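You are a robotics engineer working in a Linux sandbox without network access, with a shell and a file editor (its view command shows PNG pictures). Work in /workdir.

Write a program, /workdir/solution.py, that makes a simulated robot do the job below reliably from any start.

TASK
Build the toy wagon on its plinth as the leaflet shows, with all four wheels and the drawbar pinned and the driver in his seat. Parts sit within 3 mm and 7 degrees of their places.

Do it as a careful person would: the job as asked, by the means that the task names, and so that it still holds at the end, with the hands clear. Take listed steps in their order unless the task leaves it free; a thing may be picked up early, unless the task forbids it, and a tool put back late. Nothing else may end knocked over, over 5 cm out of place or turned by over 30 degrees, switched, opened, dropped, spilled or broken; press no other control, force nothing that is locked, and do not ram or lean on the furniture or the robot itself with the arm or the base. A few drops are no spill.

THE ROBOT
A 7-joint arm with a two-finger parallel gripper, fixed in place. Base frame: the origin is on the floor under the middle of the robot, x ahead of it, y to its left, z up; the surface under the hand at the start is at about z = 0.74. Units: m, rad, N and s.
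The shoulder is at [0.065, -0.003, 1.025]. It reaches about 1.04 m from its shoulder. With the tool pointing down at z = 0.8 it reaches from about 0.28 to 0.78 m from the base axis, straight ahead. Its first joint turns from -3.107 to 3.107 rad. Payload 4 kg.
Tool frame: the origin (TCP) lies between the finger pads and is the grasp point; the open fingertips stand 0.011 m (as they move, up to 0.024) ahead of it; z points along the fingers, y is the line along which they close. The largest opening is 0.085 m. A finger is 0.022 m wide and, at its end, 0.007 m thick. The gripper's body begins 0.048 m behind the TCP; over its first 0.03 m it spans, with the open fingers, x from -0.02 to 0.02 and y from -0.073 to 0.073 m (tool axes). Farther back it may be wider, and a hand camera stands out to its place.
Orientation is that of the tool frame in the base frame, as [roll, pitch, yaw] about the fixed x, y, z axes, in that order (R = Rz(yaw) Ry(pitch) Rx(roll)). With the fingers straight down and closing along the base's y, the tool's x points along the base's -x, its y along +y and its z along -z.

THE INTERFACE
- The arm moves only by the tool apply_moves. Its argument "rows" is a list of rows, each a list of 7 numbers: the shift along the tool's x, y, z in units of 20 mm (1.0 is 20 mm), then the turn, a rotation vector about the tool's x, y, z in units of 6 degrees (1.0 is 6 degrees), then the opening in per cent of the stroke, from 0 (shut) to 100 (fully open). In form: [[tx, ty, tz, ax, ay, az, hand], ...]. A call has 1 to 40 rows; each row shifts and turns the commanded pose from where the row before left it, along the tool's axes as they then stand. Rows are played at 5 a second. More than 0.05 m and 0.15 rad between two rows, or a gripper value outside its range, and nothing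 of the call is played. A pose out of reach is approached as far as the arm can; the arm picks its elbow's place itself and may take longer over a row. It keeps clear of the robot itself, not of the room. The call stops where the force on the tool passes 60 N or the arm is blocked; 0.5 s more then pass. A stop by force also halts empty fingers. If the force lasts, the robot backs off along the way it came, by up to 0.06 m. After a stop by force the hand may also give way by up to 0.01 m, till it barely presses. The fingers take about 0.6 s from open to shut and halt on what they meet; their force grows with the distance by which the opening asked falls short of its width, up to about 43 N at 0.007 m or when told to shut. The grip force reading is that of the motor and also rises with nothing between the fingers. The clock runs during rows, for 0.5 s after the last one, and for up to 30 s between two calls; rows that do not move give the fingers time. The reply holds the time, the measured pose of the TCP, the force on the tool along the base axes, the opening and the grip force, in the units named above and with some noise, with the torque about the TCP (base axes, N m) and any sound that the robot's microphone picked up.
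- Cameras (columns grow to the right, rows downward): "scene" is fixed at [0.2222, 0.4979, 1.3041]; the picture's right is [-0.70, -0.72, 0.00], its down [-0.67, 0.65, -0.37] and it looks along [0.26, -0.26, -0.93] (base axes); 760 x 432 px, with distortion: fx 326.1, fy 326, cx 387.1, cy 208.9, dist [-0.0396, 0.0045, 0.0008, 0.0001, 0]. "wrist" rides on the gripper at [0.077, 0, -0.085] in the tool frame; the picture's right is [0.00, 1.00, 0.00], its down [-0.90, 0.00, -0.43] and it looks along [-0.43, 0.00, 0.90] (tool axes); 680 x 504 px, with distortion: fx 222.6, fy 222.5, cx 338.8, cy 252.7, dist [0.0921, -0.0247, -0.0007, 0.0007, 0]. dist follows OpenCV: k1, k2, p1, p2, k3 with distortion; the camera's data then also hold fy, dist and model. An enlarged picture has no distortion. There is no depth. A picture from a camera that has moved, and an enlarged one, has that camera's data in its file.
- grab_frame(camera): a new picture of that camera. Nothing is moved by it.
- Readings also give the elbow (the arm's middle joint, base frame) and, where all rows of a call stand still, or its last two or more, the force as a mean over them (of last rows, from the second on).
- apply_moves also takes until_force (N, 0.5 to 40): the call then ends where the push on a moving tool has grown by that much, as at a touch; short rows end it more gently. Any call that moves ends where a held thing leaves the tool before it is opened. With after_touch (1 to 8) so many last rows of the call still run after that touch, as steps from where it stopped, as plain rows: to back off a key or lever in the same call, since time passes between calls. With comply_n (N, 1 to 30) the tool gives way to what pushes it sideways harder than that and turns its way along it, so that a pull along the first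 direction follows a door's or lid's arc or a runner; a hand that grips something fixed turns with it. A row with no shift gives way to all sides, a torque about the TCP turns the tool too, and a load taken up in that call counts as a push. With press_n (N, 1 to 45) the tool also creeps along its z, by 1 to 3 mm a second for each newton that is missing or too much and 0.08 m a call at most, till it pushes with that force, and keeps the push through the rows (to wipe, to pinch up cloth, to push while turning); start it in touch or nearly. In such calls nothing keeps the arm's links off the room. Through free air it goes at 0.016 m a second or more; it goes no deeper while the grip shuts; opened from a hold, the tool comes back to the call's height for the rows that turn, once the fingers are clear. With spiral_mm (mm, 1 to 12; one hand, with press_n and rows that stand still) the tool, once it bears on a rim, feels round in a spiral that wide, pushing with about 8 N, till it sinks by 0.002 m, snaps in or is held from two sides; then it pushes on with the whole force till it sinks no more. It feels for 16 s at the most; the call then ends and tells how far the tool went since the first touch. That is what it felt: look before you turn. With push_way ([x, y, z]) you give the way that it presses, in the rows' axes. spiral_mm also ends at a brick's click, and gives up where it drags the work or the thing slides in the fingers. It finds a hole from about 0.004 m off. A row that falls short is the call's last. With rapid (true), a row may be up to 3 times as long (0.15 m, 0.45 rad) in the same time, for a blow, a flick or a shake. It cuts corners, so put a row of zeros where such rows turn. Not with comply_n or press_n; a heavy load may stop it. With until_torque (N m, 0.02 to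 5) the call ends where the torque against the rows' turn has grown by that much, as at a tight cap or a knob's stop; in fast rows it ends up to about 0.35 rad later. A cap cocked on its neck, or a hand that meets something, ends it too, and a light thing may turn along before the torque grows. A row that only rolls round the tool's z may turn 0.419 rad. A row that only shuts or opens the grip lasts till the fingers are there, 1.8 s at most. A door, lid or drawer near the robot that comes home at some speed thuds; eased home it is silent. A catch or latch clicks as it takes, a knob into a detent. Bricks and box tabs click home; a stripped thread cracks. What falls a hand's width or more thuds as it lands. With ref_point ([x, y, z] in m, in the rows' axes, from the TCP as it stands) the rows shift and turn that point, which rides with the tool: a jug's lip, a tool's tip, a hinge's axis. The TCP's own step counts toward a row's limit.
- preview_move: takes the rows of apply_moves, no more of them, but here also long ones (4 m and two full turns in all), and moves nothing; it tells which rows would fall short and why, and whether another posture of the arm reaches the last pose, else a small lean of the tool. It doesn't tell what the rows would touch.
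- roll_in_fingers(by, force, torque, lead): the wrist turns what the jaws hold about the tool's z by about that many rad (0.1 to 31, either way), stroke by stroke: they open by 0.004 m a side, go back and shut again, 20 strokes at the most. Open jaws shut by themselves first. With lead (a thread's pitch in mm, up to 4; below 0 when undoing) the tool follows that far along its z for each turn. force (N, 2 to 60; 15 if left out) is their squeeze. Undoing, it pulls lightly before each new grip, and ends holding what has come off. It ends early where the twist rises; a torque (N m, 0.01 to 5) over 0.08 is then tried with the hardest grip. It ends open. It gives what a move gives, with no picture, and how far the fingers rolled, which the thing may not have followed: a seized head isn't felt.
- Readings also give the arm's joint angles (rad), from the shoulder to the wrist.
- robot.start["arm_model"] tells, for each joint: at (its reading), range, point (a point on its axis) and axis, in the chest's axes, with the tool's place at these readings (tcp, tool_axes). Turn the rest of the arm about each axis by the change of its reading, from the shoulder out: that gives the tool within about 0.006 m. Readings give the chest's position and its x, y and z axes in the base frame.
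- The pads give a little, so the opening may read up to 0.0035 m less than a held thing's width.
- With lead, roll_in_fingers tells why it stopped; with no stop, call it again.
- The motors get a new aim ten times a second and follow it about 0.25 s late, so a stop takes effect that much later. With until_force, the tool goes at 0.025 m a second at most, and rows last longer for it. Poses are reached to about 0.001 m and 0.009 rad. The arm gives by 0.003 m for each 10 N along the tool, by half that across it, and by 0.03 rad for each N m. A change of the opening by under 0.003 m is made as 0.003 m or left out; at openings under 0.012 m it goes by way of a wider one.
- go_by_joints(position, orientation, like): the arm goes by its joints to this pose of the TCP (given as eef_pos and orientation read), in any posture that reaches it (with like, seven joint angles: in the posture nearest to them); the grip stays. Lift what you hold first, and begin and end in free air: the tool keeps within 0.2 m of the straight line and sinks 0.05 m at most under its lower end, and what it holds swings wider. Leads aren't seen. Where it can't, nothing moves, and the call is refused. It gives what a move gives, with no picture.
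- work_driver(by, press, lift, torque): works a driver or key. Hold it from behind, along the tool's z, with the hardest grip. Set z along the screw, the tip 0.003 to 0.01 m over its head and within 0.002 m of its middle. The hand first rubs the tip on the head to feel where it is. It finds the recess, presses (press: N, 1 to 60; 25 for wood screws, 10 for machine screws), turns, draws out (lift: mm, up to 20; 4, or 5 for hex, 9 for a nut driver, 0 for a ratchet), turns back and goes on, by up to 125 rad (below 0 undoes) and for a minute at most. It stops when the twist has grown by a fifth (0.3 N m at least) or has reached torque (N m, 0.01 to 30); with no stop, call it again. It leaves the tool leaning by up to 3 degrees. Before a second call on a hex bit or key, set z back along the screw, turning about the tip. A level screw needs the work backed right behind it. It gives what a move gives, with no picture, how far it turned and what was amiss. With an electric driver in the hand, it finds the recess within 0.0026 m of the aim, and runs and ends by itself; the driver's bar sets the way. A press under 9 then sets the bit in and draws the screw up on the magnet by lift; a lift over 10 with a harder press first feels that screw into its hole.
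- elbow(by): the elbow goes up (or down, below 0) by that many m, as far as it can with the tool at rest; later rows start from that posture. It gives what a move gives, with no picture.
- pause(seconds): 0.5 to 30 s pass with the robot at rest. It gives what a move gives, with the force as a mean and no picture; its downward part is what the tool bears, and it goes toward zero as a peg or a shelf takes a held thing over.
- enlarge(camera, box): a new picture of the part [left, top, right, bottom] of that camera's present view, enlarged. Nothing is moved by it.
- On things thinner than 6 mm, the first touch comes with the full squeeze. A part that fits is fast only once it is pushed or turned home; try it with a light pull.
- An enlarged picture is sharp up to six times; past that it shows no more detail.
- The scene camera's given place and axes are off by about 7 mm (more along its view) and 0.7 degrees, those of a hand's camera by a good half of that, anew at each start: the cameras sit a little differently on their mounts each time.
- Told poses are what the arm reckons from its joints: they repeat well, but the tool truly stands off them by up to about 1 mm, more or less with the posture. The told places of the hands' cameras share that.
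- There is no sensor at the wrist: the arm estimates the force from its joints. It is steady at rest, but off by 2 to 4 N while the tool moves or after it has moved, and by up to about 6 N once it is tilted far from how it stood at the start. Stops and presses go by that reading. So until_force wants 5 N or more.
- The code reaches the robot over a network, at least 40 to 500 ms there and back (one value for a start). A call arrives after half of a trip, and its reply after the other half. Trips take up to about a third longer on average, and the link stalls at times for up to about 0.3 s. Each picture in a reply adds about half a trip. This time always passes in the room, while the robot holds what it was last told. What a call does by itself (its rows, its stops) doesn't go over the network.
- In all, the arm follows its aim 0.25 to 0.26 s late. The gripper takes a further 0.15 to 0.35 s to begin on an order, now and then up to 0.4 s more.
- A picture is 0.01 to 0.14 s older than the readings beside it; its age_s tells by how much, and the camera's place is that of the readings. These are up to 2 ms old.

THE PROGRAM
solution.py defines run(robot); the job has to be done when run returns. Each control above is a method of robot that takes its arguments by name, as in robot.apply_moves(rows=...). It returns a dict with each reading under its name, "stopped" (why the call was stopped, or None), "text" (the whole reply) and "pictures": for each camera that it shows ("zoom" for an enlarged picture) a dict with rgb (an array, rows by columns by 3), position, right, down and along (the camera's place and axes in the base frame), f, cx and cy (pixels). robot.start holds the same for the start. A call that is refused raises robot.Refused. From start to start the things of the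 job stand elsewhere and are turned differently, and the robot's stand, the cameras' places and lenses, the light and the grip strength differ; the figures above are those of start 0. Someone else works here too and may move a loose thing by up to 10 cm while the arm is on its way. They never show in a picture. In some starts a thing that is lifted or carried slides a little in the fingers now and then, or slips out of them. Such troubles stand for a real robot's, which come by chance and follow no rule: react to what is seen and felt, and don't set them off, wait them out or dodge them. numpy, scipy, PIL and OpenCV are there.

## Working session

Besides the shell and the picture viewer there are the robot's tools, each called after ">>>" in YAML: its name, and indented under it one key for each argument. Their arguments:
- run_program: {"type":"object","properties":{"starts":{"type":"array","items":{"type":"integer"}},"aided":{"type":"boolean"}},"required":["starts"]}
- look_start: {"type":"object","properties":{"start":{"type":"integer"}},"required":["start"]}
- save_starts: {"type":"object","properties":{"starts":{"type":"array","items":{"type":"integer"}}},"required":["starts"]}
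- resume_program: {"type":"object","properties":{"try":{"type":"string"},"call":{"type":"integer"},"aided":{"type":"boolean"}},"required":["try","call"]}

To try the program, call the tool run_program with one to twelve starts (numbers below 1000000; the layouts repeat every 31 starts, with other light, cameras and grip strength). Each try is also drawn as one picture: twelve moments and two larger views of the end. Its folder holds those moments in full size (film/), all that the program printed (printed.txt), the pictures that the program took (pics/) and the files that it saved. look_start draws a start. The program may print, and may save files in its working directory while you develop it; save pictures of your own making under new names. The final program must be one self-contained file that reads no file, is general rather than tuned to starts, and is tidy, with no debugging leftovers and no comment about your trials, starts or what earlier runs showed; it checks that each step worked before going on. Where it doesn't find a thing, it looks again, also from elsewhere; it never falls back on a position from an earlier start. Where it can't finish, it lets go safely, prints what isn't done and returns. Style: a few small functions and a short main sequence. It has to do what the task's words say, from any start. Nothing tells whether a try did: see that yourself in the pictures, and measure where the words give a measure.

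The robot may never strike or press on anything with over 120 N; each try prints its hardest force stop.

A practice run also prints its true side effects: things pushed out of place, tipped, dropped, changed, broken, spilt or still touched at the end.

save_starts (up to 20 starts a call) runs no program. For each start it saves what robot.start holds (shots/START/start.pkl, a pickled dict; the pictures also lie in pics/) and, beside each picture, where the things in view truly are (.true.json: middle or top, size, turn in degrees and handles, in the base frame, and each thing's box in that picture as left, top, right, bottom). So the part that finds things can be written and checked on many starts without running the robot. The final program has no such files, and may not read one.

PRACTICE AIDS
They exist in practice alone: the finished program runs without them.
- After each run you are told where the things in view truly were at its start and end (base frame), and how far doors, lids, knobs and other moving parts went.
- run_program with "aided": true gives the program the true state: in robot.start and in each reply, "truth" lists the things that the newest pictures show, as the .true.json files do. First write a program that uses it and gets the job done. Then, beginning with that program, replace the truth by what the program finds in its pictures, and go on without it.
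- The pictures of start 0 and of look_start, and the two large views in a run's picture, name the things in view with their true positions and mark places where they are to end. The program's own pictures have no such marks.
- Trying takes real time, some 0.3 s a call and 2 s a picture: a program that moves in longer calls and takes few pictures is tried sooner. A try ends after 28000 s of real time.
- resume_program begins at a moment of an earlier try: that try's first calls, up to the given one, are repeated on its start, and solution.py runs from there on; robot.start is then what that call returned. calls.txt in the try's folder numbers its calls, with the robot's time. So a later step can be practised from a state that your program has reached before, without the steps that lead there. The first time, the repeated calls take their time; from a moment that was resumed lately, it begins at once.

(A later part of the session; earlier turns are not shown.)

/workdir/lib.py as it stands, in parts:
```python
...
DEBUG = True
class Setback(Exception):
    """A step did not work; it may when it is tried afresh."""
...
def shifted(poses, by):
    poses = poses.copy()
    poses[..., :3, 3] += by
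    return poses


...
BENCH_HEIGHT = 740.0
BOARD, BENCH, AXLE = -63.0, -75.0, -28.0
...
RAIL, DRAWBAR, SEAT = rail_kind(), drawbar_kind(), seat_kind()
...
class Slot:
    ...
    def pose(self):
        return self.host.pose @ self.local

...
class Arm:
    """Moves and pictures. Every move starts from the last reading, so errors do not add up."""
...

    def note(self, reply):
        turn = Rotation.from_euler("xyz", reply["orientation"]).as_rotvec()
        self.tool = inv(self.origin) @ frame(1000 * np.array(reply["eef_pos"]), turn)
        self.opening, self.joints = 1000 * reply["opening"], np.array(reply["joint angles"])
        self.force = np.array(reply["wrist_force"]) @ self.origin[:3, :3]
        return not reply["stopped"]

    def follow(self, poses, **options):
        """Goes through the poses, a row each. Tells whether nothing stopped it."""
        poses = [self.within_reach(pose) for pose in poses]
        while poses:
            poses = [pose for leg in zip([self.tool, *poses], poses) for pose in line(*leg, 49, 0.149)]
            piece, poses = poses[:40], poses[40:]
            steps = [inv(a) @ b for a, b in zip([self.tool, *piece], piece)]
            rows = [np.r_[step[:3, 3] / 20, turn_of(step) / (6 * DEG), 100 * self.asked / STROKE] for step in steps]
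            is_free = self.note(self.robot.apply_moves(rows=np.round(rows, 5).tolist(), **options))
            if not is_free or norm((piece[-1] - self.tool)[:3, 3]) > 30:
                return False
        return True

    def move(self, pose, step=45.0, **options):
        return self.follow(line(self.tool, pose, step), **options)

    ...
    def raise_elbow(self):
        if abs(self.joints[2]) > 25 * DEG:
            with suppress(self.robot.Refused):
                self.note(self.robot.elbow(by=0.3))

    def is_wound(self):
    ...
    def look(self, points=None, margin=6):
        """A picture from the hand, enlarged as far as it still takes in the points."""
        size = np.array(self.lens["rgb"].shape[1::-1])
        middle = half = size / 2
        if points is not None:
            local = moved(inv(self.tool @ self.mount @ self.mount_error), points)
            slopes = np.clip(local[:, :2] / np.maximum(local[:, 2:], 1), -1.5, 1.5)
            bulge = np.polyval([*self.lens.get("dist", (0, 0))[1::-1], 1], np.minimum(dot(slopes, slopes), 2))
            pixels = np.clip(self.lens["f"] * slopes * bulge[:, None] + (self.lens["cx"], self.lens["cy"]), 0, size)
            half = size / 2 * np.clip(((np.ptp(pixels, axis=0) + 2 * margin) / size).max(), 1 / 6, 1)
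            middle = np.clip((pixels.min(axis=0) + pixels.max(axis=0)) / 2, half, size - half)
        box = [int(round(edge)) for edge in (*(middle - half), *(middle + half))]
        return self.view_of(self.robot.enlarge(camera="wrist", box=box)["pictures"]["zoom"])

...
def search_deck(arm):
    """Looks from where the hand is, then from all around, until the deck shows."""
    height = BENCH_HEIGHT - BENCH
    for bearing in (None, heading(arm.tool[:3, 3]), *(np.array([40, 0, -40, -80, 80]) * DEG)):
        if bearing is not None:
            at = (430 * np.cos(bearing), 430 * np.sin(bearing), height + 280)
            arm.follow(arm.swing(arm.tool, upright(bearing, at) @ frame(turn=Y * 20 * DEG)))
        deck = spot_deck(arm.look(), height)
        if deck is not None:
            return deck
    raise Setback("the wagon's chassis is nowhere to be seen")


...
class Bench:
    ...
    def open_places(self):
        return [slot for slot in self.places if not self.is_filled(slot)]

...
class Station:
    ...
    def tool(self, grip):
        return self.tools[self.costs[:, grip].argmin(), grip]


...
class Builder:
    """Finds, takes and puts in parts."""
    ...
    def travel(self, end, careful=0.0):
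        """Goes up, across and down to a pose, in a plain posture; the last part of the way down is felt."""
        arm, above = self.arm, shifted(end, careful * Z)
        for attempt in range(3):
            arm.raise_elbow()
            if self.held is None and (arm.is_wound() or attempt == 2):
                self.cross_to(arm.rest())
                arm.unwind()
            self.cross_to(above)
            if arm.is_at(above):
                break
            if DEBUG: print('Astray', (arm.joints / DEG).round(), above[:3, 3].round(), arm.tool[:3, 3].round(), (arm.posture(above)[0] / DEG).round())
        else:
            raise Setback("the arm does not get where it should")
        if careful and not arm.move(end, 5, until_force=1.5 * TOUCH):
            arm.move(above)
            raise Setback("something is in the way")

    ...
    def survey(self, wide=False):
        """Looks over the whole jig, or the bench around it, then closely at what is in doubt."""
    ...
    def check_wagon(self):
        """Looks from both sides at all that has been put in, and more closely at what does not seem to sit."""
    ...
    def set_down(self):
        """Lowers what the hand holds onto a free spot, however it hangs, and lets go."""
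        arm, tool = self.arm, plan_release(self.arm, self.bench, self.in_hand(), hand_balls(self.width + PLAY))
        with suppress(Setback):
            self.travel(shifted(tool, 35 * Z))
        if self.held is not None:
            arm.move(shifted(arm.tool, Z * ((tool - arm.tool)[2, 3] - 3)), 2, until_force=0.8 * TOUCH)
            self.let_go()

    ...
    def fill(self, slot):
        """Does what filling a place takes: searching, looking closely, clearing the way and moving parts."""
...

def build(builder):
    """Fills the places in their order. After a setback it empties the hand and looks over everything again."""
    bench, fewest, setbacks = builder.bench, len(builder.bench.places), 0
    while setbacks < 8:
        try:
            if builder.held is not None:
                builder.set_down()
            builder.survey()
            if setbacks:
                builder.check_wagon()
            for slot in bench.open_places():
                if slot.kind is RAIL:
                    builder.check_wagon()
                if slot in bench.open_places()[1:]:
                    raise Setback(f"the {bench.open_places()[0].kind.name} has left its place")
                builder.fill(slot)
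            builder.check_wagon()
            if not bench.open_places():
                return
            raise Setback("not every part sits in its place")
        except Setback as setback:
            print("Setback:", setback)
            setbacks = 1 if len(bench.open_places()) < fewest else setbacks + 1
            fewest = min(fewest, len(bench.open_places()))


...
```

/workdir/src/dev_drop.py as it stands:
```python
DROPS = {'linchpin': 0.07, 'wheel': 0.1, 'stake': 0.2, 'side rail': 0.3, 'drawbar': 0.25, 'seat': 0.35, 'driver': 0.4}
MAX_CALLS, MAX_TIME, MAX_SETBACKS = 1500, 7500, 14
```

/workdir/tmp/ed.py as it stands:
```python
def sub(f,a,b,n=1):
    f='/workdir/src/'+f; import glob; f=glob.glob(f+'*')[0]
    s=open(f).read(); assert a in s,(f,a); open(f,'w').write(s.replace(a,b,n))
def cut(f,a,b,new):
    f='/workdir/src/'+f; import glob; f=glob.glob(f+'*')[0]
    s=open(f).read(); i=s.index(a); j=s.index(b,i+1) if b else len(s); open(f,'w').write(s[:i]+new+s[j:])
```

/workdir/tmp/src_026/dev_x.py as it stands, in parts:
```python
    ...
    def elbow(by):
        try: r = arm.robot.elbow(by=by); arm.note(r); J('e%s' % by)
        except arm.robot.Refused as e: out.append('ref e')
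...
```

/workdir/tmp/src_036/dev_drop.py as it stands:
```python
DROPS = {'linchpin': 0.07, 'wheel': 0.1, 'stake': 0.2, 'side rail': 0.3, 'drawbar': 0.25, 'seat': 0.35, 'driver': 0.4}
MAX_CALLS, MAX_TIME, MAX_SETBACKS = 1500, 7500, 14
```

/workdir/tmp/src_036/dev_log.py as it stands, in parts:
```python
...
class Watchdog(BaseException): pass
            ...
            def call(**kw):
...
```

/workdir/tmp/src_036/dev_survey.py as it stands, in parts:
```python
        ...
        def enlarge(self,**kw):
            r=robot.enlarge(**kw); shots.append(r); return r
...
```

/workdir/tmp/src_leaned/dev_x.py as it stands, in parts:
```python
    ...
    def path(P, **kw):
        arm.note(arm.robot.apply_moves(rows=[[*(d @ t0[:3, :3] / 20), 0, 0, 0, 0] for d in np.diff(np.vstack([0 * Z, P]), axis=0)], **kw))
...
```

```bash
cd /workdir
cat tmp/ed.py; cat src/30_vision.py; cat tmp/t8.py
```

```text
def sub(f,a,b,n=1):
    f='/workdir/src/'+f; import glob; f=glob.glob(f+'*')[0]
    s=open(f).read(); assert a in s,(f,a); open(f,'w').write(s.replace(a,b,n))
def cut(f,a,b,new):
    f='/workdir/src/'+f; import glob; f=glob.glob(f+'*')[0]
    s=open(f).read(); i=s.index(a); j=s.index(b,i+1) if b else len(s); open(f,'w').write(s[:i]+new+s[j:])
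# ---------------------------------------------------------------- seeing

# For each colour, the ranges of its warmth, log(r / b), and its redness, log(r b / g g), once the jig is made neutral.
HUES = np.array([(-0.2, 0.2, -0.2, 0.2), (0.22, 0.95, -0.35, 0.15), (0.24, 1.0, -0.03, 0.27), (0.5, 9, 0.4, 9),
                 (-9, -0.36, -0.5, 0.5), (0.8, 9, -9, -0.4)])


def likeness(rgb, colour):
    """From 0 to 1, how much the pixels look like the colour."""
    logs, hues = np.log(rgb + 5), HUES[colour]
    warmth, redness = logs @ np.float32([1, 0, -1]), logs @ np.float32([1, -2, 1])
    inside = np.minimum(np.minimum(warmth - hues[..., 0], hues[..., 1] - warmth),
                        np.minimum(redness - hues[..., 2], hues[..., 3] - redness))
    return np.clip(0.5 + inside / 0.14, 0, 1)


class View:
    """A picture without distortion, with the poses of the camera and the fingers as it was taken."""

    def __init__(self, picture, camera, fingers, white):
        self.rgb = (picture["rgb"] / white).astype(np.float32)
        self.f, self.centre = picture["f"], np.array([picture["cx"], picture["cy"]])
        self.size = np.array(self.rgb.shape[1::-1])
        self.camera, self.fingers = camera, fingers
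        self.blurs = {}

    @property
    def eye(self):
        return self.camera[:3, 3]

    def pixels(self, points):
        local = moved(inv(self.camera), points)
        return self.centre + self.f * local[..., :2] / np.maximum(local[..., 2:], 1)

    def ray(self, pixel):
        return unit(self.camera[:3, :3] @ np.r_[(pixel - self.centre) / self.f, 1])

    def at_height(self, pixel, height):
        ray = self.ray(pixel)
        return self.eye + ray * (height - self.eye[2]) / min(ray[2], -0.01)

    def grain(self, point):
        """How long a pixel is at the point."""
        return max((point - self.eye) @ self.camera[:3, 2], 1) / self.f

    def blurred(self, blur):
        if blur not in self.blurs:
            self.blurs[blur] = cv2.GaussianBlur(self.rgb, (0, 0), blur)
        return self.blurs[blur]

    def colours(self, pixels, blur=0.7):
        return cv2.remap(self.blurred(blur), pixels.astype(np.float32), None, cv2.INTER_LINEAR,
                         borderMode=cv2.BORDER_REPLICATE)

    def shows(self, points, things=()):
        """Which of the points are in the picture, with neither the fingers nor the things before them."""
        pixels = self.pixels(points)
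        seen = np.all((pixels > 3) & (pixels < self.size - 4), axis=1)
        for thing in (self.fingers, *things):
            outline = self.pixels(thing.corners)
            near = seen & np.all((pixels > outline.min(axis=0) - 15) & (pixels < outline.max(axis=0) + 15), axis=1)
            if near.any():
                ahead = points[near] + 2.5 * unit(self.eye - points[near])
                seen[near] = ~thing.hides(ahead, self.eye, 0.6)
        return seen

    def draw(self, mask, thing, colours=None, origin=0, scale=1.0):
        """Paints a thing into a mask: 1 where it shows one of the colours (any, if none is given), else 0."""
        pieces = [(moved(inv(self.camera) @ thing.pose, corners), own) for corners, own in thing.shape.hulls]
        for local, own in sorted(pieces, key=lambda piece: -norm(piece[0].mean(axis=0))):
            ahead, behind = local[local[:, 2] > 5][:, None], local[local[:, 2] <= 5]
            cuts = ahead + (behind - ahead) * (ahead[..., 2:] - 5) / (ahead[..., 2:] - behind[:, 2:])
            local = np.hstack([ahead, cuts]).reshape(-1, 3)
            if len(local):
                pixels = (self.centre + self.f * local[:, :2] / local[:, 2:] - origin) * scale
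                outline = cv2.convexHull(np.round(pixels * 8).astype(np.int32))
                cv2.fillConvexPoly(mask, outline, int(colours is None or own in colours), shift=3)
        return mask


def visible_edges(thing, view, others):
    """The edge samples that the view should show: points, outward normals across the line of sight, colours, sorts."""
    edges = thing.shape.edges
    sight = unit(moved(inv(thing.pose), view.eye) - edges[:, :3])
    one, other = dot(sight, edges[:, 6:9]), dot(sight, edges[:, 9:12])
    sorts = np.where((one * other < 0) & (edges[:, 13] != RIM), OUTLINE, edges[:, 13])
    keep = np.choose(sorts.astype(int), [one * other < 0, np.minimum(one, other) > 0.15, one > 0.2])
    away = np.where(((one > other) | (sorts == RIM))[:, None], edges[:, 9:12], edges[:, 6:9])[keep]
    edges, sorts, out = edges[keep], sorts[keep], unit(np.cross(edges[keep, 3:6], sight[keep]))
    out = (out * np.sign(dot(out, away))[:, None]) @ thing.pose[:3, :3].T
    points = moved(thing.pose, edges[:, :3])
    off = moved(thing.pose, edges[:, :3] + 0.3 * unit(edges[:, 6:9] + edges[:, 9:12]))
    keep = view.shows(points, others) & ~thing.hides(off + 0.2 * out * (sorts == OUTLINE)[:, None], view.eye, 0)
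    return points[keep], out[keep], edges[keep, 12].astype(int), sorts[keep]


def match_edges(thing, view, others, reach):
    """Looks for each visible edge sample within reach. Gives points, normals, how far along its normal each edge
    was found, whether it was found, and how long a pixel is there."""
    points, out, colours, sorts = visible_edges(thing, view, others)
    if not len(points):
        return points, out, np.zeros(0), np.zeros(0, bool), np.ones(0)
    pixels = view.pixels(points)
    across = unit((out @ view.camera[:3, :3])[:, :2])
    grain = 0.1 / dot(view.pixels(points + 0.1 * out) - pixels, across)
    stride = max(1, int(round(reach / np.median(grain) / 12)))
    span = int(np.clip(reach / np.median(grain) / stride, 3, 18))
    steps = np.arange(-span - 3, span + 4) * stride
    track = pixels[:, None] + steps[:, None] * across[:, None]
    beside = (across @ [[0, 1], [-1, 0]])[:, None] * 1.5
    rgb = sum(view.colours(track + k * beside, 0.7 * min(stride, 3)) for k in (-1, 0, 1)) / 3
    like = likeness(rgb, colours[:, None])
    slope = norm(rgb[:, 2:] - rgb[:, :-2])
    strength = slope / (norm(rgb[:, 1:-1]) + 40)
    before, here, after = slope[:, 1:-3], slope[:, 2:-2], slope[:, 3:-1]
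    merit = np.sqrt(strength[:, 2:-2]) * ((here >= before) & (here > after) & (strength[:, 2:-2] > 0.025))
    merit *= norm(rgb[:, 6:] - rgb[:, :-6]) > 0.05 * (norm(rgb[:, 3:-3]) + 40)
    merit *= like[:, :-6] * (1 - 0.6 * like[:, 6:] * (sorts == OUTLINE)[:, None])
    merit *= (sorts != RIM)[:, None] | (norm(rgb[:, 5:-1]) < norm(rgb[:, 1:-5]))
    merit *= np.exp(-0.7 * np.linspace(-1, 1, 2 * span + 1) ** 2)
    best = np.arange(len(points)), merit.argmax(axis=1)
    fine = (after[best] - before[best]) / np.maximum(4 * here[best] - 2 * before[best] - 2 * after[best], 1e-6)
    return points, out, (steps[3:-3][best[1]] + stride * np.clip(fine, -1, 1)) * grain, merit[best] > 0.03, grain


def levers(pivot, points, normals):
    """How far the points go along their normals for a shift and turn of the pivot's frame."""
    normals = normals @ pivot[:3, :3]
    return np.hstack([normals, np.cross(moved(inv(pivot), points), normals)])


def robust_step(rows, gaps, noise, state, spread, reach):
    """The change of state that closes most of the gaps, where the state is expected within spread of 0."""
    step, share = np.zeros(len(state)), min(1.0, 60 / max(len(gaps), 1))
    for scale in (reach, reach / 2, reach / 4, reach / 6):
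        scale = np.maximum(scale, 1.5 * noise)
        weights = share / np.maximum(noise, scale / 3) ** 2 / (1 + ((gaps - rows @ step) / scale) ** 2) ** 2
        step = np.linalg.solve(rows.T * weights @ rows + np.diag(spread ** -2.0),
                               rows.T @ (weights * gaps) - state / spread ** 2)
    return step


def reaches(first):
    return [first] + [first * 0.6 ** k for k in range(12) if first * 0.6 ** k > 0.6] + [0.6, 0.5]


def edge_count(thing, views, others):
    return sum(len(visible_edges(thing, view, others)[0]) for view in views)


def fit(thing, views, spread, others=(), reach=4.0, pivot=None, least=0):
    """Fits a thing's edges to the views, which may disagree a little. spread tells by how much the thing may be off,
    in mm and degrees along the pivot's axes. Gives the pose and the share of the edge samples, counted as so many
    at least, that lie where they should."""
    pivot = frame(thing.middle) if pivot is None else pivot
    spread = np.r_[spread[:3], np.radians(spread[3:]), [0.6 if len(views) > 1 else 0.001] * 3 * len(views)]
    state, pose = 0 * spread, thing.pose
    if not views:
        return pose, 0.0
    for reach in reaches(reach):
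        matches = [match_edges(Thing(thing.shape, shifted(pose, slack)), view, others, reach)
                   for view, slack in zip(views, state[6:].reshape(-1, 3))]
        points, out, gaps, found, grain = (np.concatenate(column) for column in zip(*matches))
        if found.sum() < 12:
            return thing.pose, 0.0
        rows = np.hstack([levers(pivot @ frame(state[:3]), points, out), block_diag(*(match[1] for match in matches))])
        step = robust_step(rows[found], gaps[found], 0.06 + 0.4 * grain[found], state, spread, reach)
        state += step
        pose = pivot @ frame(state[:3], state[3:6]) @ inv(pivot) @ thing.pose
    return pose, np.sum(found & (np.abs(gaps - rows @ step) < 0.3 + 0.8 * grain)) / max(len(found), least)


def fit_mount(chassis, views):
    """Fits the chassis and the error of the camera's mounting together, to views with the hand turned differently."""
    spread = np.array([20, 20, 0.1, 0.004, 0.004, 0.2, 6, 6, 6, 0.015, 0.015, 0.015])
    state, start, cameras = np.zeros(12), chassis.pose, [view.camera for view in views]
    for reach in [9.0, *reaches(9.0)]:
        columns = []
        for view in views:
            points, out, gaps, found, grain = match_edges(chassis, view, (), reach)
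            rows = np.hstack([levers(chassis.pose, points, out), -levers(view.camera, points, out)])
            columns.append((rows, gaps, found, grain))
        rows, gaps, found, grain = (np.concatenate(column) for column in zip(*columns))
        state += robust_step(rows[found], gaps[found], 0.4 * grain[found], state, spread, reach)
        chassis.pose, error = start @ frame(state[:3], state[3:6]), frame(state[6:9], state[9:])
        for view, camera in zip(views, cameras):
            view.camera = camera @ error
    return error, np.mean(found & (np.abs(gaps) < 0.3 + 0.8 * grain))


def plan_view(view, picture, pose, size):
    """A view's picture laid out on the xy plane of a pose, from its origin on, at one pixel a millimetre."""
    y, x = np.indices((size, size))
    pixels = view.pixels(moved(pose, np.dstack([x, y, 0 * x])))
    return cv2.remap(picture, pixels.astype(np.float32), None, cv2.INTER_LINEAR)


def spot_deck(view, height):
    """The pose of the deck from the pattern of its holes, or None; height is about where its top is."""
    corner = np.round(view.eye[:2]) - 700
    plan = plan_view(view, view.blurred(0.7), frame((*corner, height)), 1400)
    filled = cv2.morphologyEx(plan, cv2.MORPH_CLOSE, np.ones((17, 17), np.uint8))
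    dark = (plan[..., 0] < 0.68 * filled[..., 0]) & (filled[..., 0] > 1.25 * filled[..., 2])
    _, _, stats, centres = cv2.connectedComponentsWithStats(dark.astype(np.uint8))
    centres = centres[(stats[:, 4] > 8) & (stats[:, 2:4].max(axis=1) < 20)] + corner
    if len(centres) < 6:
        return None
    spots, holes, tree = centres @ (1, 1j), DECK_HOLES @ (1, 1j), cKDTree(centres)
    best, pose = 0, None
    for a, b in ((1, 4), (2, 3), (3, 6)):
        turns = (spots[None] - spots[:, None]) / (holes[b] - holes[a])
        for i, j in np.argwhere(np.abs(np.abs(turns) - 1) < 0.15):
            expected = spots[i] + turns[i, j] * (holes - holes[a])
            misses, nearest = tree.query(np.column_stack([expected.real, expected.imag]))
            merit = np.sum(np.maximum(3 - misses, 0))
            if np.sum(misses < 2.5) >= 6 and merit > best:
                turn, at = np.polyfit(holes[misses < 2.5], spots[nearest[misses < 2.5]], 1)
                middle = view.eye + ((at.real, at.imag, height) - view.eye) / abs(turn)
                best, pose = merit, frame(middle, Z * np.angle(turn))
    return pose
import sys,os; sys.path.insert(0,'/workdir/tmp')
from lay import *
def world(s):
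    arm,T,_=layout(s); B=Builder(arm); b=B.bench
    b.parts=[Part(h.kind,h.pose) for h in b.holders if h.kind in (WHEEL,STAKE)]
    for n,c,tilt,yaw in T:
        k=next((k for k in (PIN,RAIL,DRAWBAR,SEAT,DRIVER) if k.name in n),None)
        if not k: continue
        p=frame(turn=Z*yaw*DEG)@frame(turn=X*tilt*DEG) if k in(PIN,DRIVER) else frame(turn=Z*(yaw+90)*DEG)
        part=Part(k,shifted(p,c-moved(p,k.shape.middle))); r=b.rested(part)
        if r is not None: part.pose=r
        b.parts.append(part)
    return B
def dry(B,verbose=False):
    b=B.bench; n=0; notes=[]
    for slot in b.places:
      for k in range(8):
        if b.is_filled(slot): break
        parts,tr=B.choose(slot)
        if not parts: notes.append('(missing %s)'%slot.kind.name); b.parts.append(Part(slot.kind,slot.pose)); break
        if tr is None:
            t=time.time(); sh=next(((p,x) for p in parts if b.is_loose(p) and (x:=next(shoves(B.arm,b,p),None))),None)
            if sh:
                p,(st,sf,pr)=sh; sf=sf/2 if pr else sf-5*unit(sf); notes.append('SHOVE %s %s by %s z %s %.0fs'%(p.kind.name,p.middle[:2].round(),sf[:2].round(),st[:3,2].round(1),time.time()-t)); p.pose=shifted(p.pose,sf); continue
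            notes.append('NO PLAN %s for %d %s'%(parts[0].kind.name,b.places.index(slot),[(p.middle.round().tolist(),p.pose[:3,2].round(1).tolist()) for p in parts])); b.parts.remove(parts[0]); continue
        a,g,e=tr; n+=1; c=a.costs[:,g].min(),e.costs[:,g].min()
        if verbose or max(c)>13: notes.append('%s%s g%d %s %.0f>%s %.0f'%('ASIDE ' if a.kind is not slot.kind else '',a.kind.name,g,a.part.middle[:2].round().astype(int),c[0],e.pose[:2,3].round().astype(int),c[1]))
        a.part.pose=e.slot.pose if e.slot else e.pose
    return n,notes
if __name__=='__main__':
  lib.DEBUG=False
  for s in map(int,sys.argv[1:]):
    t=time.time(); n,notes=dry(world(s)); print(s,n,'%.0fs'%(time.time()-t),'; '.join(notes),flush=True)
```

```bash
cd /workdir && cp -r src tmp/src_040 && python3 - <<'E'
import sys; sys.path.insert(0,'tmp')
from ed import *
sub('40','''    def note(self, reply):''','''    def call(self, control, **arguments):
        try:
            return getattr(self.robot, control)(**arguments)
        except self.robot.Refused as refusal:
            raise Setback(f"{control} is refused: {refusal}") from refusal

    def note(self, reply):''')
sub('40','self.note(self.robot.apply_moves(rows=','self.note(self.call("apply_moves", rows=')
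sub('40','''            with suppress(self.robot.Refused):
                self.note(self.robot.elbow(by=0.3))''','''            with suppress(Setback):
                self.note(self.call("elbow", by=0.3))''')
sub('40','''        with suppress(self.robot.Refused):
            self.note(self.robot.go_by_joints(position=(pose[:3, 3] / 1000).tolist(), orientation=orientation.tolist(),
                                              like=joints.tolist()))''','''        with suppress(Setback):
            self.note(self.call("go_by_joints", position=(pose[:3, 3] / 1000).tolist(),
                                orientation=orientation.tolist(), like=joints.tolist()))''')
sub('40','self.robot.enlarge(camera=','self.call("enlarge", camera=')
sub('45','''    height = BENCH_HEIGHT - BENCH
''','''    height = BENCH_HEIGHT - BENCH
    if arm.tool[2, 3] < height + 150:
        arm.move(shifted(arm.tool, Z * (height + 200 - arm.tool[2, 3])))
''')
cut('70','def build(builder):',None,'''def assemble(builder, recheck):
    """Empties the hand, looks over everything and fills the open places in their order."""
    bench = builder.bench
    if builder.held is not None:
        builder.set_down()
    builder.survey()
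    if recheck:
        builder.check_wagon()
    for slot in bench.open_places():
        if slot.kind is RAIL:
            builder.check_wagon()
        if slot in bench.open_places()[1:]:
            raise Setback(f"the {bench.open_places()[0].kind.name} has left its place")
        builder.fill(slot)
    builder.check_wagon()
    if bench.open_places():
        raise Setback("not every part sits in its place")


def attempt(step, *arguments):
    """Tells whether a step went through. A fit or a plan that has nothing to go on counts as a setback too."""
    try:
        step(*arguments)
    except (Setback, ValueError, IndexError, cv2.error) as setback:
        print("Setback:", setback)
        if DEBUG and not isinstance(setback, Setback): print('CRASH', __import__('traceback').format_exc()[-600:])
        return False
    return True


def build(builder):
    """Begins afresh after every setback, until eight in a row have brought no headway."""
    bench, fewest, setbacks = builder.bench, len(builder.bench.places), 0
    while setbacks < 8 and not attempt(assemble, builder, setbacks > 0):
        setbacks = 1 if len(bench.open_places()) < fewest else setbacks + 1
        fewest = min(fewest, len(bench.open_places()))


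def run(robot):
    builder = Builder(Arm(robot))
    if any(attempt(measure_wagon, builder.arm) for _ in range(3)):
        build(builder)
        attempt(builder.withdraw)
    left = [slot.kind.name for slot in builder.bench.open_places()]
    print("Not done: " + ", ".join(left) if left else "The wagon is built.")
''')
sub('70','for attempt in range(3):','for count in range(3):')
sub('70','or attempt == 2','or count == 2')
E
./build.sh src/dev_log.py src/dev_drop.py; export OMP_NUM_THREADS=1; (python3 tmp/t8.py $(seq 0 15) > tmp/o1.txt 2>&1 &  python3 tmp/t8.py $(seq 16 30) > tmp/o2.txt 2>&1; wait); cat tmp/o1.txt tmp/o2.txt | cut -c1-260
```

```text
0 24 11s linchpin g15 [ 56 386] 15>[-130  265] 4; (missing linchpin); (missing driver)
1 22 8s (missing linchpin); (missing linchpin)
2 22 8s (missing seat); (missing driver)
3 24 9s (missing seat); (missing driver)
4 24 10s (missing linchpin); (missing driver)
5 24 8s (missing seat); (missing driver)
6 27 10s (missing seat); (missing driver)
7 20 7s (missing linchpin); (missing linchpin); (missing linchpin)
8 24 9s (missing linchpin); (missing driver)
9 24 8s (missing seat); (missing driver)
10 24 8s drawbar g15 [-140  -47] 13>[-88   0] 1; (missing seat); (missing driver)
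11 24 9s (missing linchpin); (missing driver)
12 24 9s (missing linchpin); (missing driver)
13 24 9s (missing linchpin); (missing driver)
14 25 10s (missing seat); (missing driver)
15 21 9s (missing linchpin); (missing linchpin)
16 22 11s (missing linchpin); (missing linchpin); SHOVE side rail [  45. -410.] by [-64.  64.] z [ 0.4 -0.4 -0.8] 1s
17 23 9s (missing linchpin); (missing driver)
18 20 7s (missing linchpin); (missing driver)
19 25 10s (missing seat); (missing driver)
20 22 8s (missing linchpin); (missing linchpin)
21 22 8s (missing seat); (missing driver)
22 24 9s (missing seat); (missing driver)
23 25 9s (missing seat); (missing driver)
24 27 10s (missing seat); (missing driver)
25 23 8s (missing seat); (missing driver)
26 25 8s (missing seat); (missing driver)
27 26 9s (missing linchpin); side rail g21 [ -41 -360] 15>[ 37 -28] 1; (missing driver)
28 19 7s (missing linchpin); (missing linchpin)
29 24 9s (missing linchpin); (missing driver)
30 24 10s SHOVE side rail [ -60. -234.] by [-19.   5.] z [-0.  0. -1.] 0s; (missing seat); (missing driver)
```

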